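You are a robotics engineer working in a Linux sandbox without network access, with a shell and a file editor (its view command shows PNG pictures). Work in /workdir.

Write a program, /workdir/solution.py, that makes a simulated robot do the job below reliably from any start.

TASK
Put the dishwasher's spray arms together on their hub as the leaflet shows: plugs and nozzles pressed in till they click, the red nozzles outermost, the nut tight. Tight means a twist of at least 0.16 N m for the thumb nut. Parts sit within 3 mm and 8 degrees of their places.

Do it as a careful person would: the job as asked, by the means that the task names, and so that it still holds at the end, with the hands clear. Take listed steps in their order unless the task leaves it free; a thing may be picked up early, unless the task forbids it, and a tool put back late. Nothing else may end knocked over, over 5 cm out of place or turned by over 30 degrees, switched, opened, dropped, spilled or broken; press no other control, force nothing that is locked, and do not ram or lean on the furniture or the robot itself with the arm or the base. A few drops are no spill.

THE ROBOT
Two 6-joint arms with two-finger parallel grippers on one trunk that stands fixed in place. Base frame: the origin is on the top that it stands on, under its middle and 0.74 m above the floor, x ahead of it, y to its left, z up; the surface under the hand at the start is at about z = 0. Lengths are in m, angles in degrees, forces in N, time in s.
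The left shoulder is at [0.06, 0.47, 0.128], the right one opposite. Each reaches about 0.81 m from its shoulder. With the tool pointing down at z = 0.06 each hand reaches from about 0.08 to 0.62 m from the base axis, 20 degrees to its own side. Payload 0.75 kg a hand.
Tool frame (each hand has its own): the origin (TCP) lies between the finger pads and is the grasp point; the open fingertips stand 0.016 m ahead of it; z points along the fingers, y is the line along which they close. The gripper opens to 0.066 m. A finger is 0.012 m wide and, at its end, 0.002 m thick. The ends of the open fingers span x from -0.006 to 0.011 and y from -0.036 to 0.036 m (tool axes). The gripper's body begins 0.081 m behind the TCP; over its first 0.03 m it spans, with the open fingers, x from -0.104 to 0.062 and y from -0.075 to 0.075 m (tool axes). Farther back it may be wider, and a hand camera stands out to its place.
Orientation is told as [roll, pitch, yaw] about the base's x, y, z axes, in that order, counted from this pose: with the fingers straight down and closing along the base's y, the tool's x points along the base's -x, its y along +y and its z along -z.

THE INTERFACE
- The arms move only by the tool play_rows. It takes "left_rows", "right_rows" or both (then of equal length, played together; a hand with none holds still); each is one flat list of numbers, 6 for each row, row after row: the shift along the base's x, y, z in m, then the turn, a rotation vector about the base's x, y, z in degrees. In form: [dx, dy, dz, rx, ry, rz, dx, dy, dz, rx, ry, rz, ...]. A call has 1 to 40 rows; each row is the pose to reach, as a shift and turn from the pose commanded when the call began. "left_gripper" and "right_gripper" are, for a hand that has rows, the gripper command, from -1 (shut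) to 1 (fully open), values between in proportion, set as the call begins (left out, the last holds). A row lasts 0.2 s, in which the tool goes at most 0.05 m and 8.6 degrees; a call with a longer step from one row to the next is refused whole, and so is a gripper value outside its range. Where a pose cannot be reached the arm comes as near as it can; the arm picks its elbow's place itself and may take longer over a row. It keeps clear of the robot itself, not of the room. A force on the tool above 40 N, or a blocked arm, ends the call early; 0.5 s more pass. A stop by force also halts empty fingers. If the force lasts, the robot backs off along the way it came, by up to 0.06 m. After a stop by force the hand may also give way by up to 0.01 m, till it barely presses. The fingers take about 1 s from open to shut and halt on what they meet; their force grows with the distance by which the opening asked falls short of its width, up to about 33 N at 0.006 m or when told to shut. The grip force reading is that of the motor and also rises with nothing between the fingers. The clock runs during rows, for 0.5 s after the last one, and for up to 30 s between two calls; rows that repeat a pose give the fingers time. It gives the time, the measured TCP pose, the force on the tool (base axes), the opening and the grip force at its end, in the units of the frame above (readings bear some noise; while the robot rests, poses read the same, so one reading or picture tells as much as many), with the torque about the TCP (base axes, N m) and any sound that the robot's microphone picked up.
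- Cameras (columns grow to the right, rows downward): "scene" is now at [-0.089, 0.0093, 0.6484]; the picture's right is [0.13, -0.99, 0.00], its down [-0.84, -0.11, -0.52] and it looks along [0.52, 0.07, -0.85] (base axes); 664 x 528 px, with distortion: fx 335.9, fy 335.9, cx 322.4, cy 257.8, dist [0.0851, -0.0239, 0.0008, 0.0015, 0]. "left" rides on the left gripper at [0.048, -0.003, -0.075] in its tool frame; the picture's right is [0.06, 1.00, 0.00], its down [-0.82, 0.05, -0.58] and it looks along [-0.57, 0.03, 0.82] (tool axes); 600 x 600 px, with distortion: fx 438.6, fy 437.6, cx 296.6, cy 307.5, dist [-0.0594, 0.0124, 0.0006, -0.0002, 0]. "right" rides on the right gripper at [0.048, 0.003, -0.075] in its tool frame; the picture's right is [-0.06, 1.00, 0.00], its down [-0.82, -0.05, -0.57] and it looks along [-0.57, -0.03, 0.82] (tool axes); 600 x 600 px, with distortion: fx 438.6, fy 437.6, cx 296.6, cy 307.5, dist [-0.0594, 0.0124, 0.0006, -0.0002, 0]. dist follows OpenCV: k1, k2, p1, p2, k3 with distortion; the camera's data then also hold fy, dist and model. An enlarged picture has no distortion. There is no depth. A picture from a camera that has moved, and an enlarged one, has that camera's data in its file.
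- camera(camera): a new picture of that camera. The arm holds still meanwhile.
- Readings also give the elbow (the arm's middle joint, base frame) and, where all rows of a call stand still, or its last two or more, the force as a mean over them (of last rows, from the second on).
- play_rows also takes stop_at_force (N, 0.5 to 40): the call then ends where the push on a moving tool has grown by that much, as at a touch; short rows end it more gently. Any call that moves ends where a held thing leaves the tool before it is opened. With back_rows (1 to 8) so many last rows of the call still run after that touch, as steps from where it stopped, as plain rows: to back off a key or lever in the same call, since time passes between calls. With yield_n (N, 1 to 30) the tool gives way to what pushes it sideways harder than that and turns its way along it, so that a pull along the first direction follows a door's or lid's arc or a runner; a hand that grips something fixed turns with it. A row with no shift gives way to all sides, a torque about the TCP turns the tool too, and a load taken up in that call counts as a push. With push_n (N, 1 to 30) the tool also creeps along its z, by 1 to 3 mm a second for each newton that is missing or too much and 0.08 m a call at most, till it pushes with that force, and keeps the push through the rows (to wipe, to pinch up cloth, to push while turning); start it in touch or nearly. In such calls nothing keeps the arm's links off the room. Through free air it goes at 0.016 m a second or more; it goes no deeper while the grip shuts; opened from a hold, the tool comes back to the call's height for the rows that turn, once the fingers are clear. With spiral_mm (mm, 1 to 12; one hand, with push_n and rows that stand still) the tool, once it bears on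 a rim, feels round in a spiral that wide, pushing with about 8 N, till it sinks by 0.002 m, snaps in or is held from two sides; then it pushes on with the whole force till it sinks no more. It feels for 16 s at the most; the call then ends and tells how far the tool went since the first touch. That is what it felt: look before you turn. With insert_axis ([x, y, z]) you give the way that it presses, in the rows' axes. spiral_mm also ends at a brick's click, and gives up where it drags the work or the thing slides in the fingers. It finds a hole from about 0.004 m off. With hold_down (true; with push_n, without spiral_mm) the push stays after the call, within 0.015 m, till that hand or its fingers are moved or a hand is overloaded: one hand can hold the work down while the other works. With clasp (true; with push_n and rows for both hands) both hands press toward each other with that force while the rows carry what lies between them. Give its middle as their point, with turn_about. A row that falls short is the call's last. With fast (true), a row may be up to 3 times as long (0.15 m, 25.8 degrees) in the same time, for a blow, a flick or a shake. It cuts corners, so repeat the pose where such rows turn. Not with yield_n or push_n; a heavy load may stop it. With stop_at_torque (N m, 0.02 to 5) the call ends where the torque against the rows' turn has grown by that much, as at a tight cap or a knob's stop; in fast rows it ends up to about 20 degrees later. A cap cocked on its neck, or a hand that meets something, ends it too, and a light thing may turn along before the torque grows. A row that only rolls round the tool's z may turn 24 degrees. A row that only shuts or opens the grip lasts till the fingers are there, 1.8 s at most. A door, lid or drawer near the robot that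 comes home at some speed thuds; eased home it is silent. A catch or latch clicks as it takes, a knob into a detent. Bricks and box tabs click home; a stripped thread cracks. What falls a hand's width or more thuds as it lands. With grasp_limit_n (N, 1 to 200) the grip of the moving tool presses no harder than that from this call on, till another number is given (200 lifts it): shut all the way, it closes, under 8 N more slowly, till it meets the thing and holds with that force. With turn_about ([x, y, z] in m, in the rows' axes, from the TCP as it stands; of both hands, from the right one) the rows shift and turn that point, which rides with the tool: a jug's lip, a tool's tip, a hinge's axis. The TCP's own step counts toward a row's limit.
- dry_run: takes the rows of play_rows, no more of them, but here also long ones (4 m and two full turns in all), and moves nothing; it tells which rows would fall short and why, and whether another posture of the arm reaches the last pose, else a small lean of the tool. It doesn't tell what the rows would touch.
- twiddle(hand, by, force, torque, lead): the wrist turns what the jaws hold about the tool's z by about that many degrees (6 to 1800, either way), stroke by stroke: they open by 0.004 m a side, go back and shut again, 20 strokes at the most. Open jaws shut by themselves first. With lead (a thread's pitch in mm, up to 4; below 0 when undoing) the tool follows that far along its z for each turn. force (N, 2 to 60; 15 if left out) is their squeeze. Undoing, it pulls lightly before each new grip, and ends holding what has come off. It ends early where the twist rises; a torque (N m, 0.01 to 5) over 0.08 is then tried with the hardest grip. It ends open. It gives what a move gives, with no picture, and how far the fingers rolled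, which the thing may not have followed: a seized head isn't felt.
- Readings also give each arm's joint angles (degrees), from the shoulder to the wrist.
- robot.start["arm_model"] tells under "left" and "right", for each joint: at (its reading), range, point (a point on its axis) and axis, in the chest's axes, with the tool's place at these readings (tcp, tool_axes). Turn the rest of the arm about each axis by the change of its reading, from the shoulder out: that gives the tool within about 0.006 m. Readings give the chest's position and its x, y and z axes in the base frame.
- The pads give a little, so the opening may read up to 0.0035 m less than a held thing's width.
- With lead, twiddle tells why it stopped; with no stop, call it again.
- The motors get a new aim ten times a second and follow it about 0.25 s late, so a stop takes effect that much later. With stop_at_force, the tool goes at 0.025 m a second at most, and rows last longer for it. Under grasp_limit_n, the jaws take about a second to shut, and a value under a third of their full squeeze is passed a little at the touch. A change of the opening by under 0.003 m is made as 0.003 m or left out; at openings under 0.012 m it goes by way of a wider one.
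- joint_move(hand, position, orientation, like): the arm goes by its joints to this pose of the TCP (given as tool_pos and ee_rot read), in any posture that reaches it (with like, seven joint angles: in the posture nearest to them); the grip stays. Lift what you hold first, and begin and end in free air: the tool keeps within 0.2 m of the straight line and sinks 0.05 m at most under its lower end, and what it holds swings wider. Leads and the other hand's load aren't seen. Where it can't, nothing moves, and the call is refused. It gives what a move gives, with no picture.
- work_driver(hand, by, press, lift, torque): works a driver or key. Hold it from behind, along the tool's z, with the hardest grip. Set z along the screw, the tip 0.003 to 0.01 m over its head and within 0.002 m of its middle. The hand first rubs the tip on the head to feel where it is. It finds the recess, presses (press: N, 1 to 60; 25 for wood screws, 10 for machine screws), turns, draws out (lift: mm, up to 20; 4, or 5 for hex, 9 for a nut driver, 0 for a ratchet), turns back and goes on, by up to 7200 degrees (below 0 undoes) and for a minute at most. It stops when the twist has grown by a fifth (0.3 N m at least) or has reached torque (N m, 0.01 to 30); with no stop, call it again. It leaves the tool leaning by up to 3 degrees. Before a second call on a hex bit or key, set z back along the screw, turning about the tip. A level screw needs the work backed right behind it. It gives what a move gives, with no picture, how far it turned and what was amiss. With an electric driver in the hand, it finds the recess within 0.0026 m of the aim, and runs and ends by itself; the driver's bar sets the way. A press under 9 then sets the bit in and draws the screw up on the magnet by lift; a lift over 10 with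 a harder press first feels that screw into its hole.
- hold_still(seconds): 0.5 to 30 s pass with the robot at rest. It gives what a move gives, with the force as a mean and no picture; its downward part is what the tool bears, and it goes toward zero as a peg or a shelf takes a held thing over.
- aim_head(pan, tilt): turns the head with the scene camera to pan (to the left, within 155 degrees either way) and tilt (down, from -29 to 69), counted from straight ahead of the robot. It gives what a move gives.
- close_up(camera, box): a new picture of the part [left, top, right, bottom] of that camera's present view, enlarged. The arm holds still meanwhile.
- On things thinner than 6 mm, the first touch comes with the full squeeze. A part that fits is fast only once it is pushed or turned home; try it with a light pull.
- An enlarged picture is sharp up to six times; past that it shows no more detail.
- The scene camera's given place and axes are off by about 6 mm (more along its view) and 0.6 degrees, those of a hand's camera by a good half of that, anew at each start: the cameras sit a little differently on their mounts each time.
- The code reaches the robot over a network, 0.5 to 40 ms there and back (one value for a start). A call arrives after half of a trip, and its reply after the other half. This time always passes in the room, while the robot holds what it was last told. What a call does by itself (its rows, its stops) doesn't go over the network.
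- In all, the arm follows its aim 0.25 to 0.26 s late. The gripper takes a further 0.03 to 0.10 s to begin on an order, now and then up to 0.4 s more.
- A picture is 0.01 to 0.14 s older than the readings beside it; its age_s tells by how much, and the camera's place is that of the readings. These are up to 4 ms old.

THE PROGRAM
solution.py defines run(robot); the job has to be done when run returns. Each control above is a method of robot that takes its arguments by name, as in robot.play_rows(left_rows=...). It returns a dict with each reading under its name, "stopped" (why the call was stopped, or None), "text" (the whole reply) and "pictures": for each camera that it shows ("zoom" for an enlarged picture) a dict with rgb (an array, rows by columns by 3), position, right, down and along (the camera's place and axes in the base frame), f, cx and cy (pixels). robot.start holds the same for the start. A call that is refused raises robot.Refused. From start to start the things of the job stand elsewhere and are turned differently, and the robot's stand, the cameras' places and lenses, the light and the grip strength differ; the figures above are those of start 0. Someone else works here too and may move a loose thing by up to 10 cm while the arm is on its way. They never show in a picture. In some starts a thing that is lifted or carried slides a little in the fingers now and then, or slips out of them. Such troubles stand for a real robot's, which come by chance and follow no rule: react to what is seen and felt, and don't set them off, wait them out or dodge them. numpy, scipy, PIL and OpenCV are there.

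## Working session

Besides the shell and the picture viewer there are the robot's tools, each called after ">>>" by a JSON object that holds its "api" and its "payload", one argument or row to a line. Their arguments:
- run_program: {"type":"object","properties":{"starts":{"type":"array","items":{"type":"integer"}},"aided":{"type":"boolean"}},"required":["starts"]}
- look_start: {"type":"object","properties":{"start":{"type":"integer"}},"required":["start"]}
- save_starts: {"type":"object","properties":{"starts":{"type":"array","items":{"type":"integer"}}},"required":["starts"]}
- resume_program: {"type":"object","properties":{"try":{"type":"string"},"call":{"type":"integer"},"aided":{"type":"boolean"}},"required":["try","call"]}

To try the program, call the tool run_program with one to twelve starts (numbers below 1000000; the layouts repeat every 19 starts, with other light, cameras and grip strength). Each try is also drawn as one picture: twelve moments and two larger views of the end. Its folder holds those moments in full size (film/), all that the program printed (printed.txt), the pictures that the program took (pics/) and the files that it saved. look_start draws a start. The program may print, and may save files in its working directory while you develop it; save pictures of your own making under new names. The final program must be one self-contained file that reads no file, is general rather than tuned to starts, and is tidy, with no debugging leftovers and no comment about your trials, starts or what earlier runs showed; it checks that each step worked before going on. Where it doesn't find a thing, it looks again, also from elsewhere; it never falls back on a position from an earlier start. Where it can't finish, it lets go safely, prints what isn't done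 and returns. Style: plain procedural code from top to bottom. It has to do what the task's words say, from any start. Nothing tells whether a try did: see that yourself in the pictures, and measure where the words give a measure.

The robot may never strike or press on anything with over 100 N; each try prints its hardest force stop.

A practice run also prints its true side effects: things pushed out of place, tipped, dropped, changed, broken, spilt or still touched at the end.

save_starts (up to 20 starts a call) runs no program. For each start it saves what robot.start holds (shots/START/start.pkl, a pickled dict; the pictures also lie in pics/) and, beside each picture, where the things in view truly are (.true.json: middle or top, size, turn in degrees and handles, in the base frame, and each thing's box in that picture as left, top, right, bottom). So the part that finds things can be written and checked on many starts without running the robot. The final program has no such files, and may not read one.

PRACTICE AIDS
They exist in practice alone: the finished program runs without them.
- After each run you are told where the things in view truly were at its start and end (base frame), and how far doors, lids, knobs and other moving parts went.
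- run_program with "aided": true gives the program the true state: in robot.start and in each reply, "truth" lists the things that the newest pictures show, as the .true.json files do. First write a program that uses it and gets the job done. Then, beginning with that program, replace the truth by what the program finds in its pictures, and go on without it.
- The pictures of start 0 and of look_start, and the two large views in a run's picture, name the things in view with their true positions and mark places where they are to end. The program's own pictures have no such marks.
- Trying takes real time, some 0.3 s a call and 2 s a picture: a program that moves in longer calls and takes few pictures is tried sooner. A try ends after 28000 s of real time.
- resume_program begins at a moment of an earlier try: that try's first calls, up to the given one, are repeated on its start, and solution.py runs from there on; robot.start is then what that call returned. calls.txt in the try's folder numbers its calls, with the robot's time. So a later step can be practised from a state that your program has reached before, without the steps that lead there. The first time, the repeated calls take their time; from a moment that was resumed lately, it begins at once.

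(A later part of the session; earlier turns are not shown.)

```bash
cd /workdir/runs/034_start32; ls | grep -v "^c[0-9p]" ; ls film; cat ../../src/v.py; for s in 19 21 23 27 34 36; do echo "--- $s"; grep -n "==\|Trying\|Giving\|spindle\|STOP" ../034_start$s/notes.txt | cut -c1-100 | tr '\n' ';' | sed 's/    / /g'; echo; done
```

```text
calls.txt
film
film.png
log.pkl
notes.txt
pics
printed.txt
solution.py
00_0s.png
01_27s.png
02_71s.png
03_97s.png
04_127s.png
05_186s.png
06_232s.png
07_296s.png
08_355s.png
09_433s.png
10_562s.png
11_609s.png
"""v.py run n [n...]: pictures with the known things drawn in"""
import sys; sys.path.insert(0,'/workdir/src')
from lib import *
use('a_base.py','b_shapes.py','c_see.py','d_arm.py','e_look.py','f_plan.py','g_hands.py','h_job.py','x_dev.py')
ims=[]; plain='-p' in sys.argv
for a in sys.argv[1:]:
    if a=='-p': continue
    if 'start' in a: st,L=load(a); P=[l for l in L if l['state']]; n0=L[0]['n']; continue
    l=P[int(a)] if int(a)<0 else [l for l in P if l['n']>=int(a)][0]; load_state(l['state']); p=picture(l); c=l['kw']['camera']
    if c=='scene': v=make_view(p,camera_pose(p)); items=[(t['shape'],t['T']) for t in known_things()]
    else:
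        arm=arms[c]; v=make_view(p,camera_at(arm,arm['q']))
        if arm['held']: arm['held']['T']=tool_at(arm)@arm['hold']
        items=[(t['shape'],t['T']) for t in known_things() if norm(middle_of(t)-tool_at(arm)[:3,3])<330 and apply(inv(v['T']),middle_of(t))[2]>20]
    im=overlay(v,[] if plain else items); cv2.putText(im,f"{l['n']}",(4,20),0,0.6,(0,255,255),1); ims.append(im)
mont(ims,min(3,len(ims)),600)
--- 19
16: [28] == calibrated: call 28 t 51.7;18:Trying again, as the hub is not where it was.;19: [30] == trouble: call 30 t 57.0;35: [40] spindle left 13.7 [  -9.63 -144.24 0.  ];38: [66] == calibrated: call 66 t 128.8;56: [94] == ring: call 94 t 182.2;58: [99] spindle right 13.7 [ 22.96 -13.04   0.  ];77: [138] == wide arm: call 138 t 263.0;100: [168] == plug: call 168 t 312.2;120: [196] == plug: call 196 t 357.0;137: [226] == spacer: call 226 t 411.4;156: [256] == narrow arm: call 256 t 463.4;219: [380] == nut: call 380 t 638.8;240: [411] == white nozzle: call 411 t 688.7;262: [439] == white nozzle: call 439 t 733.3;296: [491] == white nozzle: call 491 t 814.1;317: [521] == white nozzle: call 521 t 863.2;346: [558] == red nozzle: call 558 t 922.1;421:Trying again, as the red nozzle does not go onto its seat.;422: [657] == trouble: call 657 t 1106.3;426:Trying again, as there is no way to put the red nozzle in place as it is held.;427: [663] == trouble: call 663 t 1112.1;465: [724] == red nozzle: call 724 t 1246.9;
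--- 21
16: [28] == calibrated: call 28 t 52.8;18: [32] spindle left 13.6 [-68.61 -66.07   0.  ];21: [57] == calibrated: call 57 t 114.1;39: [85] == ring: call 85 t 167.5;57: [116] == wide arm: call 116 t 223.4;79: [146] == plug: call 146 t 273.9;100: [174] == plug: call 174 t 319.4;117: [202] == spacer: call 202 t 370.3;121:Trying again, as the narrow arm is not where it was.;122: [206] == trouble: call 206 t 377.1;148: [241] == narrow arm: call 241 t 439.8;209: [385] == nut: call 385 t 625.4;230: [414] == white nozzle: call 414 t 671.7;252: [446] == white nozzle: call 446 t 723.6;273: [477] == white nozzle: call 477 t 772.1;295: [505] == white nozzle: call 505 t 818.5;328: [551] == red nozzle: call 551 t 890.9;357: [595] == red nozzle: call 595 t 962.8;
--- 23
16: [28] == calibrated: call 28 t 53.0;18: [32] spindle right 13.8 [-120.17  -11.81 0.  ];21: [58] == calibrated: call 58 t 117.5;39: [84] == ring: call 84 t 162.9;57: [114] == wide arm: call 114 t 217.3;79: [144] == plug: call 144 t 266.4;100: [170] == plug: call 170 t 309.6;117: [200] == spacer: call 200 t 363.6;133: [228] == narrow arm: call 228 t 412.5;191: [396] == nut: call 396 t 609.8;216: [427] == white nozzle: call 427 t 657.9;238: [458] == white nozzle: call 458 t 706.4;259: [485] == white nozzle: call 485 t 750.7;294: [531] == white nozzle: call 531 t 821.7;316: [558] == red nozzle: call 558 t 865.3;488: [784] == red nozzle: call 784 t 1219.8;
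--- 27
16: [28] == calibrated: call 28 t 49.5;18: [32] spindle right 13.6 [-100.46   78.77 0.  ];21: [58] == calibrated: call 58 t 113.3;40: [87] == ring: call 87 t 165.3;58: [116] == wide arm: call 116 t 220.8;79: [144] == plug: call 144 t 268.6;104: [177] == plug: call 177 t 322.4;121: [203] == spacer: call 203 t 369.4;137: [227] == narrow arm: call 227 t 412.1;195:Trying again, as something is in the right hand's way.;196: [313] == trouble: call 313 t 544.8;227: [400] == nut: call 400 t 640.8;249: [434] == white nozzle: call 434 t 693.1;271: [462] == white nozzle: call 462 t 739.7;292: [488] == white nozzle: call 488 t 782.0;313: [515] == white nozzle: call 515 t 826.6;335: [545] == red nozzle: call 545 t 876.0;401: [638] == red nozzle: call 638 t 1044.2;
--- 34
16: [28] == calibrated: call 28 t 52.8;18: [32] spindle left 13.6 [-81.71 -19.68   0.  ];21: [57] == calibrated: call 57 t 114.8;39: [86] == ring: call 86 t 169.3;57: [115] == wide arm: call 115 t 221.5;78: [145] == plug: call 145 t 270.7;100: [173] == plug: call 173 t 316.2;117: [200] == spacer: call 200 t 366.9;133: [225] == narrow arm: call 225 t 411.3;195: [346] == nut: call 346 t 580.9;221: [377] == white nozzle: call 377 t 628.8;243: [406] == white nozzle: call 406 t 674.3;268: [446] == white nozzle: call 446 t 735.8;290: [476] == white nozzle: call 476 t 784.9;312: [507] == red nozzle: call 507 t 834.6;382:Trying again, as the red nozzle does not go onto its seat.;383: [607] == trouble: call 607 t 997.1;387:Trying again, as there is no way to put the red nozzle in place as it is held.;388: [613] == trouble: call 613 t 1002.8;426: [675] == red nozzle: call 675 t 1121.9;
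--- 36
16: [28] == calibrated: call 28 t 51.9;18: [32] spindle right 13.7 [-74.62  18.24   0.  ];20:Trying again, as the hub is not where it was.;21: [41] == trouble: call 41 t 79.8;37: [51] spindle right 13.7 [-78.42 -35.62   0.  ];40: [79] == calibrated: call 79 t 155.2;58: [107] == ring: call 107 t 206.0;83: [149] == wide arm: call 149 t 281.0;105: [179] == plug: call 179 t 330.4;127: [206] == plug: call 206 t 374.8;144: [232] == spacer: call 232 t 422.7;160: [258] == narrow arm: call 258 t 468.9;224: [369] == nut: call 369 t 621.9;246: [396] == white nozzle: call 396 t 663.9;268: [426] == white nozzle: call 426 t 713.1;289: [452] == white nozzle: call 452 t 755.0;309: [477] == white nozzle: call 477 t 795.1;332: [506] == red nozzle: call 506 t 842.2;367: [567] == red nozzle: call 567 t 966.6;
```

View /workdir/runs/034_start32/film/06_232s.png

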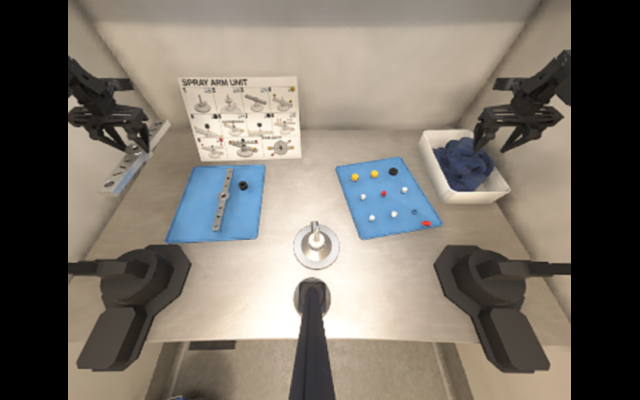

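```bash
cd /workdir/runs; sed -n 347,465p 034_start19/notes.txt | cut -c1-170 | grep -v survey
```

```text
    [558] grip red nozzle right inf None
    [558] grip red nozzle left inf None
    [558] rests [6.16 6.18 2.58 2.6  2.97 3.19 3.2  3.2  3.2  3.22 3.25 3.3 ]
    [560] via 6.16 24.0 [-41.98   3.28 132.65  21.9   63.86 -54.39]
    [562] spot red nozzle [ 1.05 -0.39 -1.4 ] [ 0.05 -2.4   1.08] 0.74 74
    [564] spot red nozzle [0.04 0.36 0.22] [-0.    0.09 -0.03] 0.82 82
    [566] settle 0 0.17 0.44
    [567] width 15.5 16.94 [-0.02 -0.09 -0.54]
    [570] settle 0 0.86 -0.37
    [574] grip red nozzle right 10.46 (np.float64(45.28179620260286), array([-23.1 ,  31.07,  97.76, -22.71,  92.69, 168.97]))
    [576] spot red nozzle [-0.54 -0.61 -0.29] [-0.    0.2  -0.26] 0.97 84
    [578] spot red nozzle [-0.13 -0.26  0.25] [-0.   -0.22 -0.19] 0.95 78
    [580] settle 0 0.58 0.49
    [581] width 15.3 16.94 [-0.2   0.3  -0.59]
    [585] hold [ 0.    0.11 -0.21  0.06  0.48  0.07] 0.96 51 (0, 0, 0)
    [585] spot narrow arm [ 0.1  -0.91  0.17] [-0.35  0.06 -0.15] 0.78 203
    [590] settle 3 0.54 -0.54
    [591] hold [ 0.07  0.   -0.13 -0.12 -0.15 -0.13] 1.0 53 (0, 0, 0)
    [591] follow narrow arm [ 0.18 -0.06 -0.28] [ 0.04 -0.07 -0.12] 0.86 12
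    [591] lined up 0.82 -0.04
    [593] settle 1 0.42 0.13
    [594] hold [-0.02 -0.    0.03 -0.02  0.1  -0.02] 1.0 53 (0, 0, 0)
    [594] follow narrow arm [-0.51  0.26 -0.13] [ 0.07 -0.07  0.06] 0.81 13
    [594] lined up 0.34 0.32
    [597] hold [-0.01  0.05  0.04  0.13 -0.03  0.13] 1.0 53 (0, 0, 0)
    [597] in hole red nozzle -120 [-0.89  2.91  6.6 ] [ 2.17 -0.08  0.63  0.39 -3.02  0.89] 0.56 10
    [600] hold [ 0.05 -0.03 -0.08 -0.02  0.15 -0.02] 1.0 53 (0, 0, 0)
    [600] spot narrow arm [ 0.27  0.23 -0.06] [-0.73  0.37  1.38] 0.84 222
    [602] settle 0 0.37 0.12
    [603] hold [-0.02 -0.01  0.05 -0.04 -0.12 -0.05] 0.98 52 (0, 0, 0)
    [603] follow narrow arm [-0.31  0.37 -0.92] [ 0.12 -0.26  0.08] 0.76 13
    [603] lined up 0.68 1.37
    [606] hold [ 1.49 -0.08 -0.26 -0.07 -5.35 -0.07] 0.92 48 (0, 0, 0)
    [606] in hole red nozzle -120 [ 1.54 -3.72 12.03] [ 0.75 -0.67  0.46  0.29 -3.48 -2.65] 0.92 11
    [609] hold [ 0.11  0.09 -0.1   0.1  -0.27  0.12] 1.0 53 (0, 0, 0)
    [609] spot narrow arm [0.12 0.21 0.06] [-0.34  0.18 -1.75] 0.83 239
    [613] settle 2 0.5 0.39
    [614] hold [ 0.02 -0.   -0.02 -0.03 -0.15 -0.04] 0.98 52 (0, 0, 0)
    [614] follow narrow arm [-0.22  0.78 -0.82] [ 0.08 -0.25  0.19] 0.9 18
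    [614] lined up 0.18 1.62
    [617] hold [ 0.56 -0.01 -0.09 -0.03 -2.41 -0.04] 0.92 49 (0, 0, 0)
    [617] in hole red nozzle -120 [ 0.32 -0.9  10.11] [ 0.79  0.19 -0.2  -0.32 -3.99 -0.41] 1.0 15
    [620] hold [ 0.28  0.05 -0.44  0.05 -0.38  0.07] 0.89 50 (0, 0, 0)
    [620] spot narrow arm [-0.7  -0.19  0.43] [-0.24  0.08  1.37] 0.91 259
    [622] settle 0 0.35 -1.3
    [623] hold [-0.08 -0.01  0.14 -0.03 -0.15 -0.04] 0.89 50 (0, 0, 0)
    [623] follow narrow arm [-0.23  0.62 -1.37] [-0.06 -0.31  0.04] 0.83 15
    [623] lined up 0.78 0.53
    [626] hold [-0.08 -0.01  0.19 -0.01  0.22 -0.01] 0.91 48 (0, 0, 0)
    [626] in hole red nozzle -120 [-0.28  0.57  3.47] [ 0.79  0.41 -0.43  0.32 -0.58  0.18] 0.83 10
    [629] hold [ 0.17  0.02 -0.29 -0.01 -0.25 -0.02] 0.89 50 (0, 0, 0)
    [629] spot narrow arm [0.08 0.34 0.28] [-0.25  0.13  1.36] 0.9 257
    [633] settle 2 0.55 -0.68
    [634] hold [-0.04 -0.02  0.07  0.04 -0.17  0.05] 0.91 51 (0, 0, 0)
    [634] follow narrow arm [ 0.02  0.47 -0.29] [-0.18 -0.05  0.23] 0.72 13
    [634] lined up 0.7 -0.27
    [637] hold [-0.22 -0.    0.37  0.04  0.48  0.06] 0.92 49 (0, 0, 0)
    [637] in hole red nozzle -120 [-0.56  0.76  2.93] [ 1.1   0.03 -0.85  0.5  -0.82  0.34] 0.83 10
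    [640] hold [ 0.19  0.02 -0.34 -0.04 -0.33 -0.06] 0.89 50 (0, 0, 0)
    [640] spot narrow arm [ 0.09 -0.07  0.31] [-0.22  0.11  1.28] 0.92 259
    [643] settle 1 0.43 0.38
    [644] hold [-0.05 -0.01  0.09 -0.   -0.09 -0.  ] 0.89 50 (0, 0, 0)
    [644] follow narrow arm [-0.03  0.34 -0.19] [-0.02 -0.07  0.1 ] 0.8 16
    [644] lined up 0.48 0.61
    [647] hold [-0.13 -0.    0.19  0.01  0.34  0.01] 0.91 48 (0, 0, 0)
    [647] in hole red nozzle -119 [-0.7   0.82  2.42] [ 1.07  0.27 -0.72  0.44 -0.8   0.23] 1.0 12
    [650] hold [ 0.1   0.01 -0.17 -0.01 -0.28 -0.01] 0.89 50 (0, 0, 0)
    [650] spot narrow arm [-0.05  0.33  0.54] [-0.16  0.11  0.65] 0.93 261
    [652] settle 0 0.36 0.06
    [653] hold [ 0.01 -0.   -0.01 -0.01 -0.11 -0.02] 0.89 50 (0, 0, 0)
    [653] follow narrow arm [-0.21  0.11 -0.48] [-0.02 -0.11  0.04] 0.9 18
    [653] lined up 0.5 0.76
    [656] hold [ 1.08 -0.02 -0.    0.03 -4.83  0.04] 0.91 48 (0, 0, 0)
    [656] in hole red nozzle -119 [ 0.75 -3.46  3.93] [ 0.44 -0.5   0.15 -0.56 -0.22 -2.1 ] 0.58 7
Trying again, as the red nozzle does not go onto its seat.
    [657] == trouble: call 657 t 1106.3
    [663] turn narrow arm -3.0 0.25
    [663] turn wide arm 0.0 0.32
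Trying again, as there is no way to put the red nozzle in place as it is held.
    [663] == trouble: call 663 t 1112.1
    [665] settle 0 0.11 -0.29
    [675] turn narrow arm 0.0 0.25
    [675] turn wide arm 0.0 0.32
    [675] grip red nozzle right 19.09 (np.float64(35.0), array([-15.45,  17.35, 116.64, -47.22,  49.28, 107.71]))
    [675] grip red nozzle left inf None
    [675] rests [6.18 6.21 2.44 2.71 2.73 2.75 3.16 3.17 3.19 3.22 3.27 3.3 ]
    [675] via 3.84 0.0 [-32.01  20.6  102.89   1.43  58.57  56.8 ]
    [677] spot red nozzle [ 0.15  0.69 -0.68] [ 1.29 -0.    0.54] 0.92 91
    [679] spot red nozzle [0.03 0.14 0.3 ] [ 0.02  0.   -0.18] 0.94 91
    [681] settle 0 0.44 0.62
    [682] width 15.5 16.94 [-0.12  0.11 -0.73]
    [685] settle 0 0.42 -0.19
    [689] grip red nozzle right 10.98 (np.float64(45.28179620260286), array([ -60.25,   20.89,  116.47,   66.1 ,   50.31, -104.34]))
    [691] spot red nozzle [ 0.99  0.43 -0.65] [ 0.   -0.57  0.21] 0.88 77
    [693] spot red nozzle [-0.5  -0.09  0.19] [-0.    0.42 -0.12] 0.91 75
    [695] settle 0 0.67 0.33
    [696] width 15.4 16.94 [ 0.18 -0.75 -0.27]
    [699] hold [ 0.08  0.06 -0.31 -0.06  0.47 -0.06] 0.98 51 (0, 0, 0)
    [699] spot narrow arm [-1.96 -1.84  0.06] [-0.42  0.21  0.4 ] 0.89 240
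    [702] settle 1 0.03 -0.39
    [703] hold [-0.02 -0.    0.01  0.04  0.06  0.04] 0.96 50 (0, 0, 0)
    [703] follow narrow arm [ 0.29  0.03 -0.23] [-0.01 -0.04  0.03] 1.0 16
    [703] lined up 0.28 -0.07
    [706] hold [-0.02 -0.04  0.04  0.23 -0.03  0.24] 0.96 49 (0, 0, 0)
    [706] in hole red nozzle -119 [-0.9  -0.2   7.36] [ 0.9   0.08  0.39  0.22 -3.48 -0.16] 1.0 13
    [711] spot narrow arm [-0.32  0.41 -0.05] [-0.14  0.62 -0.12] 0.89 150
    [711] inspect red nozzle [ 0.12 -0.12  5.3   2.77  1.67  0.  ] 0.9 72
    [713] settle 0 0.1 0.56
    [716] press 8 [-0.61 -0.95 -0.63] [-0.6, 2.5, 6.0] 15.5
    [717] press 12 [-0.84 -1.02 -3.46] [-2.1, -3.9, 10.2] 15.5
    [718] press 16 [-1.67 -3.23 -3.58] [-0.9, 5.9, 14.1] 15.5
    [719] ['heard: snap']
    [719] press 20 [-1.89 -3.48 -8.06] [-1.6, -0.4, 19.7] 15.5
    [724] spot narrow arm [ 0.8   0.1  -0.29] [-0.36  0.19 -0.49] 0.92 165
    [724] inspect red nozzle [-0.39  0.26  0.99 -0.14  1.13  0.  ] 0.88 70
    [724] == red nozzle: call 724 t 1246.9
```

```bash
cd /workdir/runs; sed -n 317,488p 034_start23/notes.txt | cut -c1-150 | grep -v "survey\|settle\|hold\|spot narrow" | sed 's/   */ /g'
```

```text
 [560] grip red nozzle right 14.18 (np.float64(36.7502112404747), array([ -41.14, 5.97, 136.73, 2.77, 74.3 , -161.07]))
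 [560] grip red nozzle left inf None
 [560] rests [6.22 6.27 2.18 2.2 2.21 2.22 2.22 2.24 2.27 2.28 2.31 2.37]
 [561] via 6.01 26.67 [-23.67 -3.6 144.31 -11.43 64.47 44.18]
 [563] spot red nozzle [ 2.22 2.92 -0.84] [ 0.35 -0.21 4.38] 0.63 64
 [565] spot red nozzle [ 0.08 -0.04 0.3 ] [ 1.59 -0.76 -0.52] 0.62 63
 [570] width 15.4 16.94 [ 0.21 -0.29 -0.43]
 [577] grip red nozzle right 9.18 (np.float64(44.0), array([ -34.14, 26.34, 106.12, 18.98, 88.8 , -164.14]))
 [579] spot red nozzle [ 1.87 -2.23 -0.49] [-0.57 0.33 -0.44] 0.92 80
 [581] spot red nozzle [0.38 0.5 0.38] [ 0.11 -0.07 0.03] 0.92 76
 [585] width 15.4 16.94 [ 0.26 0.76 -0.52]
 [595] follow narrow arm [-1.94 1.4 0.04] [-0.63 0.4 0.12] 0.65 15
 [595] lined up 2.54 -0.96
 [600] follow narrow arm [-0.8 0.93 -0.82] [-0.52 0.16 0.14] 0.71 17
 [600] lined up 1.83 0.18
 [605] follow narrow arm [-1.73 1.47 -1.96] [-0.19 -0.23 -0.13] 0.81 17
 [605] lined up 3.13 1.07
 [613] follow narrow arm [-1.25 0.34 -0.69] [-0.26 0.05 -0.07] 0.58 14
 [613] lined up 0.5 0.73
 [616] in hole red nozzle -120 [ 2.65 0.46 11.65] [-1.67 0.62 -1.92 -0.68 -1.55 -0.73] 0.68 17
 [624] follow narrow arm [-0.43 1.31 -1.69] [-0.57 -0.03 0.42] 0.68 17
 [624] lined up 1.28 2.79
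 [628] follow narrow arm [-1.32 2.16 1.77] [-0.16 0.21 0.54] 0.75 15
 [628] lined up 2.27 -1.39
 [631] follow narrow arm [-1.96 1.32 -0.79] [-0.31 -0.01 -0.15] 0.73 16
 [631] lined up 2.02 1.63
 [636] follow narrow arm [-2.51 2.15 -1.81] [-0.45 -0.06 -0.07] 0.76 16
 [636] lined up 3.07 1.85
 [638] follow narrow arm [-1.15 1.95 -0.02] [-0.03 -0.12 0.46] 0.61 14
 [638] lined up 2.5 -1.24
 [641] follow narrow arm [-0.86 1.08 -0.52] [-0.06 -0.12 -0.11] 0.45 9
 [641] lined up 0.33 -0.12
 [644] in hole red nozzle -120 [ 3.13 -0.78 14.95] [-2.42 -1.04 -0.17 0.21 -3.77 -1.57] 0.64 14
 [656] follow narrow arm [-1.02 1.82 -2.09] [-0.55 -0.11 0.28] 0.67 16
 [656] lined up 2.19 3.15
 [659] follow narrow arm [-0.8 2.39 -1.85] [-0.45 -0.13 0.46] 0.73 16
 [659] lined up 2.67 1.96
 [666] follow narrow arm [-1.3 1.48 -0.98] [-0.28 -0.06 -0.06] 0.68 15
 [666] lined up 2.35 0.92
 [668] follow narrow arm [-1.83 1.44 -0.25] [-0.11 -0.01 0.05] 0.65 13
 [668] lined up 2.64 -0.43
 [672] follow narrow arm [-1.26 1.28 -0.62] [-0.08 -0.12 -0.25] 0.63 12
 [672] lined up 2.45 0.66
 [674] follow narrow arm [-1.39 1.99 0.02] [-0.29 0.06 0.59] 0.59 13
 [674] lined up 0.09 -0.26
 [677] in hole red nozzle -120 [ 1.57 0. 15.3 ] [-0.82 -1.59 0.98 0.32 -2.72 -2.51] 0.75 12
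 [685] follow narrow arm [-0.62 1.56 -0.97] [-0.63 0.18 0.49] 0.73 16
 [685] lined up 1.8 1.05
 [694] follow narrow arm [-2.4 1.66 -1.6 ] [-0.38 -0.03 -0.17] 0.74 14
 [694] lined up 2.95 1.73
 [696] follow narrow arm [-1.13 2.26 1.29] [-0.21 0.17 0.52] 0.68 15
 [696] lined up 2.45 -0.98
 [698] follow narrow arm [-1.46 1.96 -0.51] [-0.61 0.23 0.44] 0.65 13
 [698] lined up 2.87 0.31
 [700] follow narrow arm [-1.23 2.27 0.27] [-0.18 0.04 0.45] 0.48 10
 [700] lined up 0.56 -0.39
 [703] in hole red nozzle -120 [-0.31 1.79 5.19] [-0.15 -2.27 -0.17 0.58 0.09 -1.44] 0.71 10
 [711] follow narrow arm [-1.24 1.93 -0.1 ] [-0.65 0.35 0.45] 0.65 15
 [711] lined up 2.45 0.11
 [714] follow narrow arm [-1.45 1.49 -0.94] [-0.4 0.05 0.08] 0.67 14
 [714] lined up 2.92 -0.13
 [716] follow narrow arm [-0.96 2.38 -0.19] [-0.3 -0.03 0.54] 0.75 15
 [716] lined up 2.03 0.76
 [722] follow narrow arm [-2.68 1.89 -0.61] [-0.13 -0.11 -0.1 ] 0.72 13
 [722] lined up 2.78 -0.3
 [726] follow narrow arm [-1.64 2.04 -0.89] [ 0.02 -0.28 0.21] 0.6 12
 [726] lined up 0.52 -0.12
 [729] in hole red nozzle -120 [ 1.64 -0.61 15.9 ] [-0.73 0.05 -1.43 0.51 -4.4 -0.9 ] 0.67 14
 [740] follow narrow arm [-1.17 2.21 0.42] [-0.65 0.4 0.64] 0.65 15
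 [740] lined up 2.49 -0.29
 [745] follow narrow arm [-1.53 2.19 -1.49] [-0.22 -0.15 -1.1 ] 0.4 8
 [745] lined up 0.27 0.28
 [748] in hole red nozzle -120 [-0.56 1.14 5.59] [ 0.21 -1.34 -1.7 0.38 -0.79 -1.05] 0.82 14
 [753] inspect red nozzle [ 0.58 0.07 7.9 7.67 -5.39 -0.28] 0.96 76
 [761] press 8 [-0.83 -1.29 -1.88] [-0.5, 1.8, 4.2] 15.9
 [762] press 12 [-1.96 -2.48 -4.18] [1.1, 8.7, 13.8] 15.6
 [763] press 16 [-2.27 -1.81 -5.55] [0.4, -0.6, 18.2] 15.4
 [764] press 20 [-2.49 -2.13 -6.74] [1.9, 8.7, 27.4] 15.4
 [769] inspect red nozzle [ 0.77 0.2 3.78 4.49 -5.32 -0. ] 0.94 75
 [771] inspect red nozzle [ 0.52 0.57 4.35 4.74 -4.9 0. ] 0.89 71
 [776] press 8 [-1.13 -1.42 -0.53] [0.0, 1.9, 6.4] 0.0
 [777] press 12 [-2.81 -4.68 -1.14] [1.0, 6.4, 11.7] 0.0
 [778] press 16 [-2.95 -4.15 -2.06] [-1.3, -6.1, 17.3] 0.0
 [779] press 20 [-2.84 -4.27 -2.65] [0.3, -2.2, 21.1] 0.0
 [780] press 24 [-3.38 -4.61 -3.66] [0.4, 5.0, 30.0] 0.0
 [781] ['heard: snap']
 [781] press 28 [-6.28 -7.31 -8. ] [0.9, 9.4, 35.4] 0.0
 [784] inspect red nozzle [ 0.11 0.34 -0.86 0.03 0.84 -0. ] 0.91 73
 [784] == red nozzle: call 784 t 1219.8
```

```bash
cd /workdir/runs; for a in "27 336,401" "34 313,426" "36 333,367"; do set -- $a; echo "--- $1"; sed -n ${2}p 034_start$1/notes.txt | cut -c1-150 | grep -v "survey\|settle\|hold\|spot \|follow\|lined\|width\|rests" | sed 's/   */ /g'; done; echo; sed -n 170,227p 034_start27/notes.txt | grep -v survey | cut -c1-120
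```

```text
--- 27
 [550] grip red nozzle right inf None
 [550] grip red nozzle left inf None
 [551] via 3.33 12.0 [ -4.61 -7.11 142.65 8.27 53.68 37.6 ]
 [567] grip red nozzle right 9.02 (np.float64(44.0), array([ -6.89, 31.71, 96.11, -26.12, 89.34, 155.3 ]))
 [584] in hole red nozzle -120 [-0.02 -2.76 10.63] [ 0.85 -0.19 0.11 -0.44 -2.9 -1.99] 0.93 121
 [594] in hole red nozzle -120 [ 0.52 -2.84 10.53] [ 0.47 0.1 0.11 -0.37 -3.22 -1.94] 0.92 120
 [606] in hole red nozzle -120 [ 0.69 -3.32 10.55] [ 0.31 0.54 0.17 -0.19 -3.11 -2.05] 0.93 128
 [619] in hole red nozzle -120 [ 0.19 -0.07 6.53] [-0.02 0.08 0.25 -0.43 -3.16 -0.3 ] 0.92 110
 [624] inspect red nozzle [-0.28 0.13 6.49 2.4 0.12 -0. ] 0.89 71
 [629] press 8 [-0.89 -0.77 -0.91] [1.9, 5.3, 10.0] 15.7
 [630] press 12 [-1.13 -0.68 -2.12] [0.3, -0.8, 9.6] 15.7
 [631] press 16 [-2.81 -3.78 -3.03] [2.2, 3.9, 13.4] 15.4
 [632] press 20 [-2.7 -2.77 -6.83] [-0.2, -3.6, 18.6] 15.4
 [633] ['heard: snap']
 [633] press 24 [-3.46 -4.46 -8.35] [1.6, 3.6, 21.9] 15.4
 [638] inspect red nozzle [-0.17 0.29 0.59 2.5 -0.17 -0. ] 0.91 73
 [638] == red nozzle: call 638 t 1044.2
--- 34
 [510] grip red nozzle right 11.92 (np.float64(45.28179620260286), array([ -51.2 , 23.9 , 111.34, 7.41, 90.24, -158.96]))
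 [527] in hole red nozzle -119 [-2.47 0.4 3.02] [ 2.66 -0.23 -1.24 -0.14 -1.03 -0.55] 0.73 11
 [537] in hole red nozzle -120 [-0.54 0.14 5.22] [ 1.37 0.28 -2. -0.12 -1.98 -0.42] 0.86 12
 [549] in hole red nozzle -120 [-2.5 0.53 2.37] [ 2.09 -0.31 -0.99 -0.26 -0.78 -0.7 ] 0.75 12
 [567] in hole red nozzle -120 [-0.61 -0.11 6.95] [ 1.49 -0.66 0.09 -0.51 -3.66 -0.77] 0.92 12
 [578] in hole red nozzle -120 [ 0.36 -0.17 7.34] [ 0.81 -0.48 0.43 -0.68 -3.31 -1.21] 0.92 12
 [594] in hole red nozzle -120 [ 1.26 -1.36 7.73] [ 0.01 -0.07 0.85 -0.24 -2.92 -1.34] 1.0 13
 [606] in hole red nozzle -120 [-0.55 1.21 3.64] [ 1.03 0.43 -0. 0.36 0.02 0.02] 0.62 10
Trying again, as the red nozzle does not go onto its seat.
 [607] == trouble: call 607 t 997.1
 [613] turn narrow arm 0.0 0.26
 [613] turn wide arm 1.5 0.33
Trying again, as there is no way to put the red nozzle in place as it is held.
 [613] == trouble: call 613 t 1002.8
 [625] turn narrow arm 0.0 0.26
 [625] turn wide arm 0.0 0.33
 [625] grip red nozzle right 12.56 (np.float64(44.0), array([-21.57, 29.32, 100.95, -46.33, 67.3 , 123.24]))
 [647] in hole red nozzle -120 [-2.71 0.34 2.11] [ 2.25 -0.27 -1.11 -0.42 -0.83 -0.68] 0.81 13
 [656] in hole red nozzle -120 [-1.07 0.99 7.09] [ 1.62 0.57 0. 4.15 -3.62 -0.02] 0.93 14
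 [661] inspect red nozzle [ 0.14 0.22 5.74 2.48 -0.38 -0. ] 0.92 74
 [666] press 8 [-0.4 -1.05 -0.36] [-1.6, -0.1, 5.3] 15.5
 [667] press 12 [-1.28 -2.55 -1.28] [-1.7, -0.3, 7.6] 15.5
 [668] press 16 [-0.62 -0.88 -4.32] [-2.8, -7.4, 14.8] 15.5
 [669] press 20 [-1.6 -3.88 -4.75] [-0.6, 6.9, 17.8] 15.5
 [670] ['heard: snap']
 [670] press 24 [-1.88 -3.32 -8.5 ] [-4.1, -9.0, 20.7] 15.5
 [675] inspect red nozzle [ 0.19 0.32 -0.11 1.55 -1.29 -0. ] 0.94 74
 [675] == red nozzle: call 675 t 1121.9
--- 36
 [506] grip red nozzle right inf None
 [506] grip red nozzle left inf None
 [508] via 13.41 35.0 [ -8.58 1.64 141.54 -10.08 72.97 167.78]
 [522] grip red nozzle right 9.42 (np.float64(44.0), array([ -7.33, 15.68, 125.03, -47.77, 68.61, 135.23]))
 [544] in hole red nozzle -120 [-0.03 -0. 5.99] [ 1.13 0.17 0.9 -0.52 -3.37 -0.83] 0.93 38
 [549] inspect red nozzle [ 0.36 -0.1 4.96 2.04 2.06 -0. ] 0.89 71
 [557] press 8 [-0.67 -1.19 -0.2 ] [0.8, 3.1, 4.6] 15.5
 [558] press 12 [-0.6 -0.28 -2.94] [-2.0, -7.1, 10.7] 15.5
 [559] press 16 [-1.68 -2.44 -3.37] [2.9, 7.3, 14.9] 15.5
 [560] press 20 [-1.76 -2.15 -5.07] [-1.1, -9.0, 18.2] 15.5
 [561] press 24 [-3.41 -5.1 -7.01] [1.1, 5.1, 20.9] 15.5
 [562] press 28 [-3.34 -4.36 -7.85] [-0.3, -8.3, 27.7] 15.5
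 [563] ['heard: snap']
 [567] inspect red nozzle [ 0.65 0.01 -0.3 0.91 1.36 -0. ] 0.9 72
 [567] == red nozzle: call 567 t 966.6

    [268] inspect nut [0.92 0.77 7.6  2.32 2.34 0.02] 0.93 91
    [269] settle 0 0.44 0.49
    [272] twist 50.63 0.07 0.0 32.2
    [273] twist -59.36 0.09 0.01 32.2
    [274] twist -160.1 0.08 0.0 32.2
    [277] follow narrow arm [ 0.15 -0.11 -0.57] [-0.07 -0.54  0.25] 0.87 123
    [277] inspect nut [ 1.78 -0.66  8.14 -0.19  1.96 -0.  ] 0.97 95
    [279] settle 1 0.53 0.59
    [282] twist 50.21 0.06 -0.01 32.9
    [283] twist -59.69 0.09 0.02 32.9
    [284] twist -159.94 0.09 0.01 32.9
    [287] follow narrow arm [0.06 0.1  0.64] [ 0.17  0.03 -0.02] 0.88 123
    [287] inspect nut [ 2.    0.    6.89  2.36  1.16 -0.  ] 0.99 97
    [289] settle 1 0.48 0.62
    [292] twist 49.66 0.04 -0.03 31.8
    [293] twist -60.16 0.04 -0.04 31.8
    [294] twist -159.68 0.09 0.01 31.8
    [297] follow narrow arm [ 0.23 -0.05 -0.33] [ 0.01 -0.08  0.04] 0.89 123
    [297] inspect nut [ 1.82 -0.58  6.    0.13  2.44  0.  ] 0.95 92
    [298] settle 0 0.22 -0.78
    [301] twist 50.19 0.06 -0.01 32.5
    [302] twist -59.76 0.06 -0.01 32.5
    [303] twist -160.02 0.06 -0.02 32.5
    [306] follow narrow arm [-0.16 -0.23 -0.27] [-0.2  -0.15  0.12] 0.85 113
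    [306] inspect nut [ 2.04 -0.65  5.23  0.17  1.32 -0.  ] 0.96 94
Trying again, as something is in the right hand's way.
    [313] == trouble: call 313 t 544.8
    [320] turn narrow arm -1.5 0.29
    [320] turn wide arm 0.0 0.27
    [322] spot narrow arm [-1.4   2.97  0.51] [-0.27 -0.12  0.5 ] 0.9 199
    [322] inspect nut [-0.42  0.27  3.83 -0.53  0.21  0.  ] 0.98 96
    [325] follow narrow arm [ 0.39 -0.03 -0.53] [ 0.99  0.38 -0.22] 0.86 149
    [325] inspect nut [ 1.53  0.69  4.1  -0.7  -0.03  0.  ] 0.98 96
    [326] settle 0 0.62 0.92
    [329] twist 50.61 0.11 0.0 32.5
    [330] twist -59.82 0.06 -0.03 32.5
    [331] twist -160.0 0.07 0.0 32.5
    [334] follow narrow arm [-0.16  0.18  0.13] [ 0.31 -0.26 -0.07] 0.83 112
    [334] inspect nut [1.27 1.19 2.18 0.93 0.87 0.  ] 0.99 97
    [336] settle 1 0.41 -0.51
    [368] follow narrow arm [0.45 0.33 0.39] [ 0.18 -0.11  0.11] 0.82 108
    [368] inspect nut [ 1.35  0.13  1.32 -2.45  2.09  0.  ] 0.94 91
    [371] settle 2 0.49 0.8
    [393] twist -78.61 0.2 0.14 32.5
    [394] twist -81.52 0.21 0.14 32.5
    [395] twist -84.17 0.25 0.19 32.5
    [396] twist -87.37 0.27 0.2 32.5
    [397] twist -89.87 0.32 0.26 32.5
    [400] spot narrow arm [0.39 0.06 0.24] [-0.01 -0.19  0.3 ] 0.86 184
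    [400] inspect nut [ 1.2   0.96  0.61 -0.71 -1.72  0.  ] 0.98 96
    [400] == nut: call 400 t 640.8
```

```bash
cd /workdir/src; python3 v.py 034_start23 590 595 616 034_start34 520 527 034_start27 584 2>&1 | tail -3
```

```text
(no output)
```

View /tmp/a.png

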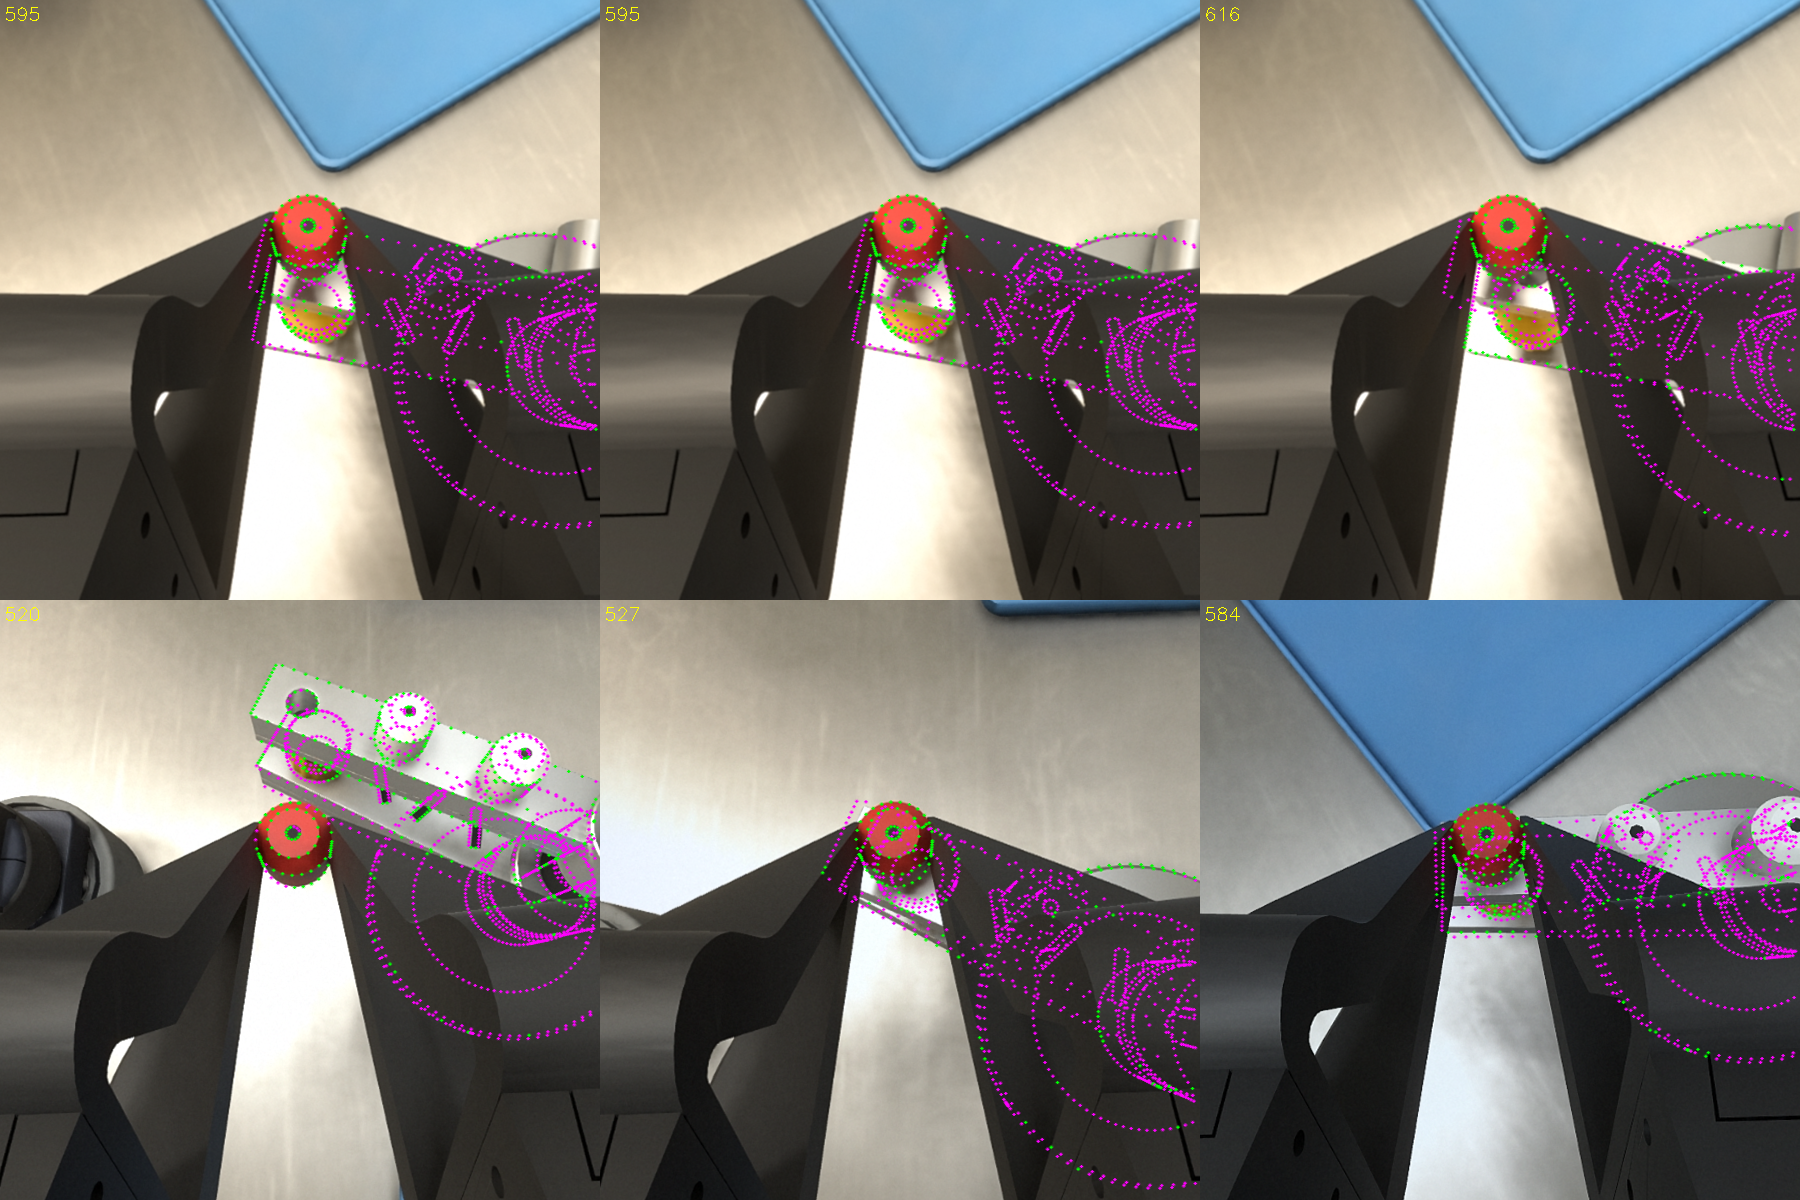

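```bash
cd /workdir/src; cat lib.py; cat t34.py; head -c 600 ../shots/0/pics/000_scene.true.json; ls ../runs | wc -l; sed -n 350,392p ../runs/034_start27/notes.txt | cut -c1-130
```

```text
import glob,pickle,sys,os
def use(*files):
    g=sys._getframe(1).f_globals; globals()['G']=g
    for f in files: exec(compile(open('/workdir/src/'+f).read(),f,'exec'),g)
def load(run):
    d=glob.glob(f'/workdir/runs/{run}')[0]; st,L=pickle.load(open(d+'/log.pkl','rb'))
    for l in L: l['file']=f"{d}/c{l['n']:04d}.png"
    return st,L
def picture(l):
    import cv2
    p=dict(list(l['reply']['pictures'].values())[0]); p['rgb']=cv2.imread(l['file'])[:,:,::-1].copy(); return p
sys.path.append('/workdir/dev')
from mont import mont
def overlay(view,items,scale=1,crop=None):
    import cv2,numpy as np
    g=G
    im=cv2.resize(view['rgb'][:,:,::-1],None,fx=scale,fy=scale,interpolation=cv2.INTER_CUBIC); allu=[]
    for it in items:
        P,U,N=g['outline'](view,*it); ok=g['sample'](view['free'],U)>0
        if not ok.any(): continue
        o,s=g['edges_across'](view,U[ok],N[ok],2); good=((s>0)&(abs(o)<1.2)).any(1); allu.append(U[ok])
        for u,k in zip(U[ok],good): cv2.circle(im,tuple(int(v) for v in np.round(((u+.5)*scale-.5)*16)),16,(0,255,0) if k else (255,0,255),-1,cv2.LINE_AA,4)
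    if crop and allu:
        u=np.vstack(allu)*scale; c=(u.min(0)+u.max(0))/2; h=(u.max(0)-u.min(0)).max()/2*crop
        im=im[int(max(0,c[1]-h)):int(c[1]+h),int(max(0,c[0]-h)):int(c[0]+h)]
    return im
NAME={'spray arm hub':'hub','bearing ring':'ring','wide wash arm':'wide arm','spacer bush':'spacer','narrow rinse arm':'narrow arm','flush plug':'plug','white nozzle':'white nozzle','red nozzle':'red nozzle','thumb nut':'nut'}
def fit_dims(build,d,sig,V,spread,rounds=(6,4,3,2,2,2),minshare=0.45):
    import numpy as np
    from scipy.spatial import cKDTree
    g=G; d=np.array(d,float)+1e-3; d0=d.copy(); n=len(d); V=[[v,T] for v,T in V]
    for reach in rounds:
        sh=build(d); shs=[build(d+1e-3*e) for e in np.eye(n)]; H=np.diag(1/np.square(sig)); b=H@(d0-d); shares=[]
        for it in V:
            v=it[0]; f=g['fit'](v,sh,it[1],spread,reaches=(reach+2,reach,2)); T=it[1]=f['T']; shares.append(f['share'])
            if f['share']<minshare: continue
            P,U,N=g['outline'](v,sh,T); ok=g['sample'](v['free'],U)>0; P,U,N=P[ok],U[ok],N[ok]; J=[]
            for s in shs:
                P2,U2,_=g['outline'](v,s,T); dist,j=cKDTree(P2).query(P); J.append(((U2[j]-U)*N).sum(1)/1e-3*(dist<0.01))
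            for e in np.eye(6): J.append(((g['project'](v,g['apply'](T@g['nudge'](e*1e-3),P))-U)*N).sum(1)/1e-3)
            J=np.array(J).T; o,s=g['edges_across'](v,U,N,reach); w=max(reach/2.5,.7); votes=s*np.exp(-.5*(o/w)**2); k=votes.argmax(1); r=np.arange(len(k))
            W=J.T*votes[r,k]; A=W@J; A[n:,n:]+=np.diag(1/np.square(spread)); c=W@o[r,k]; K=A[:n,n:]@np.linalg.inv(A[n:,n:])
            H=H+A[:n,:n]-K@A[n:,:n]; b=b+c[:n]-K@c[n:]
        d=d+np.linalg.solve(H,b)*1.3; print(d,'share',np.mean(shares).round(2))
    print('sd',np.sqrt(np.diag(np.linalg.inv(H))))
    return d,V
def tracks(run):
    """(name, commanded joint path, q before, q after, log entry) for each play_rows call"""
    import numpy as np
    from scipy.spatial.transform import Rotation
    g=G; st,L=load(run); A=pickle.loads([l for l in L if l['state']][0]['state'])[0]; aim={}; out=[]; prev=st
    for l in L:
        r=l['reply']
        if l['call']=='joint_move': aim[l['kw']['hand']]=g['pose'](1000*np.array(l['kw']['position']),Rotation.from_euler('xyz',l['kw']['orientation'],degrees=True).as_matrix()@g['DOWN'])
        if l['call']=='play_rows':
            for n in A:
                if n+'_rows' in l['kw']:
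                    R=np.reshape(l['kw'][n+'_rows'],(-1,6)); Ts=[aim[n]]+[g['pose'](aim[n][:3,3]+1000*x[:3],g['turn'](*x[3:])@aim[n][:3,:3]) for x in R]
                    out.append((n,np.array([g['inverse'](A[n],T) for T in Ts]),g['inverse'](A[n],g['read_pose'](prev,n)),g['inverse'](A[n],g['read_pose'](r,n)),l,A[n]))
                    aim[n]=g['read_pose'](r,n) if r['stopped'] else Ts[-1]
        if 'left_tool_pos' in r: prev=r
    return out
"""holds on lying nozzles"""
import sys,glob; sys.path.insert(0,'/workdir/src')
from lib import *
use('a_base.py','b_shapes.py','c_see.py','d_arm.py','e_look.py','f_plan.py','g_hands.py','h_job.py','x_dev.py')
for d in sorted(sum([glob.glob(f'/workdir/runs/{r}_*') for r in sys.argv[1:]],[])):
    st,L=load(d.split('/')[-1]); seen=set()
    for l in L:
        if not l['state']: continue
        load_state(l['state']); arm=arms['right']; t=arm['held']
        if t and t['kind']=='red nozzle' and on_its_side(t['came from']):
            g=t['tried'][-1] if t['tried'] else None; key=tuple(t['came from'][:3,3].round())
            if (key,'b') in seen: continue
            first=key not in seen; seen.add(key if first else (key,'b'))
            print(d[-8:],l['n'],middle_of(dict(t,T=t['came from'])).round(),'lean %.0f side %.0f'%(heading([-g[2,2],-g[2,0]]),np.degrees(np.arcsin(g[2,1]))),'planned' if first else 'seen   ',(apply(arm['hold'],[0,0,16.5])-TIP).round(1),arm['hold'][:3,2].round(2))
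{"time_s": 0.0, "things": [{"name": "spray arm hub", "centre": [0.319, 0.113, 0.073], "size": [0.15, 0.15, 0.145], "yaw": -174.0, "tilt": 0, "foot_top_z": [0.0, 0.145], "box": [265, 213, 331, 283]}, {"name": "bearing ring", "centre": [0.259, 0.286, 0.01], "size": [0.048, 0.048, 0.009], "yaw": -92.0, "tilt": 0, "foot_top_z": [0.005, 0.014], "box": [204, 256, 228, 277]}, {"name": "wide wash arm", "centre": [0.335, 0.447, 0.019], "size": [0.28, 0.05, 0.028], "yaw": -2.0, "tilt": 0, "foot_top_z": [0.005, 0.033], "box": [117, 181, 188, 286]}, {"name": "spacer bush", "centre": [0.398, 0.28, 0.015], 81
    [577] hold [-0.1   0.04 -0.26  0.04  0.64  0.04] 1.0 51 (0, 0, 0)
    [577] spot narrow arm [-0.19 -0.43  0.44] [-0.34 -0.42 -0.31] 0.93 267
    [580] settle 1 0.13 -0.13
    [581] hold [-0.02  0.    0.04 -0.01  0.04 -0.01] 0.98 50 (0, 0, 0)
    [581] follow narrow arm [ 0.16 -0.05  0.34] [-0.25 -0.17  0.16] 0.81 113
    [581] lined up 0.41 0.04
    [584] hold [ 0.1   0.01 -0.18 -0.08 -0.14 -0.08] 1.0 51 (0, 0, 0)
    [584] in hole red nozzle -120 [-0.02 -2.76 10.63] [ 0.85 -0.19  0.11 -0.44 -2.9  -1.99] 0.93 121
    [587] hold [ 0.05 -0.   -0.06  0.15  0.11  0.15] 0.98 49 (0, 0, 0)
    [587] spot narrow arm [ 0.73 -0.41  0.56] [-0.33 -0.31 -1.85] 0.91 267
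    [590] settle 1 0.53 -0.56
    [591] hold [-0.1   0.    0.14  0.03 -0.09  0.03] 1.0 50 (0, 0, 0)
    [591] follow narrow arm [-0.4  -0.13  0.18] [-0.14  0.02  0.06] 0.83 113
    [591] lined up 0.34 -0.82
    [594] hold [ 0.05  0.01 -0.08 -0.08 -0.06 -0.08] 1.0 50 (0, 0, 0)
    [594] in hole red nozzle -120 [ 0.52 -2.84 10.53] [ 0.47  0.1   0.11 -0.37 -3.22 -1.94] 0.92 120
    [597] hold [-0.01 -0.01  0.03  0.14  0.14  0.15] 1.0 50 (0, 0, 0)
    [597] spot narrow arm [0.22 0.03 0.28] [-0.33 -0.38 -2.09] 0.91 263
    [599] settle 0 0.47 -0.26
    [600] hold [-0.04  0.01  0.06 -0.04 -0.06 -0.04] 1.0 50 (0, 0, 0)
    [600] follow narrow arm [-0.58 -0.2   0.27] [-0.18  0.03  0.11] 0.84 111
    [600] lined up 1.21 -0.48
    [602] settle 1 0.14 -0.34
    [603] hold [ 0.04  0.01 -0.06 -0.02 -0.11 -0.03] 0.96 48 (0, 0, 0)
    [603] follow narrow arm [ 0.09 -0.34  0.27] [-0.07 -0.04 -0.12] 0.85 117
    [603] lined up 0.36 -0.41
    [606] hold [ 0.   -0.    0.01 -0.03  0.03 -0.03] 1.0 50 (0, 0, 0)
    [606] in hole red nozzle -120 [ 0.69 -3.32 10.55] [ 0.31  0.54  0.17 -0.19 -3.11 -2.05] 0.93 128
    [609] hold [-0.09 -0.01  0.16  0.12  0.08  0.12] 1.0 50 (0, 0, 0)
    [609] spot narrow arm [-0.13 -0.09  0.6 ] [-0.21 -0.39 -1.95] 0.92 261
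    [611] settle 0 0.27 -1.31
    [612] hold [ 0.07  0.   -0.14  0.03 -0.13  0.03] 1.0 50 (0, 0, 0)
    [612] follow narrow arm [-0.7  -0.18  0.09] [-0.15  0.04  0.17] 0.82 113
    [612] lined up 0.8 -1.18
    [615] settle 2 0.13 -0.31
    [616] hold [-0.01  0.    0.03 -0.03  0.02 -0.03] 1.0 50 (0, 0, 0)
    [616] follow narrow arm [ 0.47  0.02 -0.05] [-0.09  0.04 -0.01] 0.86 121
    [616] lined up 0.36 -0.26
    [619] hold [-0.02  0.01 -0.05 -0.13  0.3  -0.13] 1.0 50 (0, 0, 0)
    [619] in hole red nozzle -120 [ 0.19 -0.07  6.53] [-0.02  0.08  0.25 -0.43 -3.16 -0.3 ] 0.92 110
    [624] spot narrow arm [-0.1   0.27  0.1 ] [-0.48 -0.21 -0.22] 0.89 198
    [624] inspect red nozzle [-0.28  0.13  6.49  2.4   0.12 -0.  ] 0.89 71
    [626] settle 0 0.48 0.58
```

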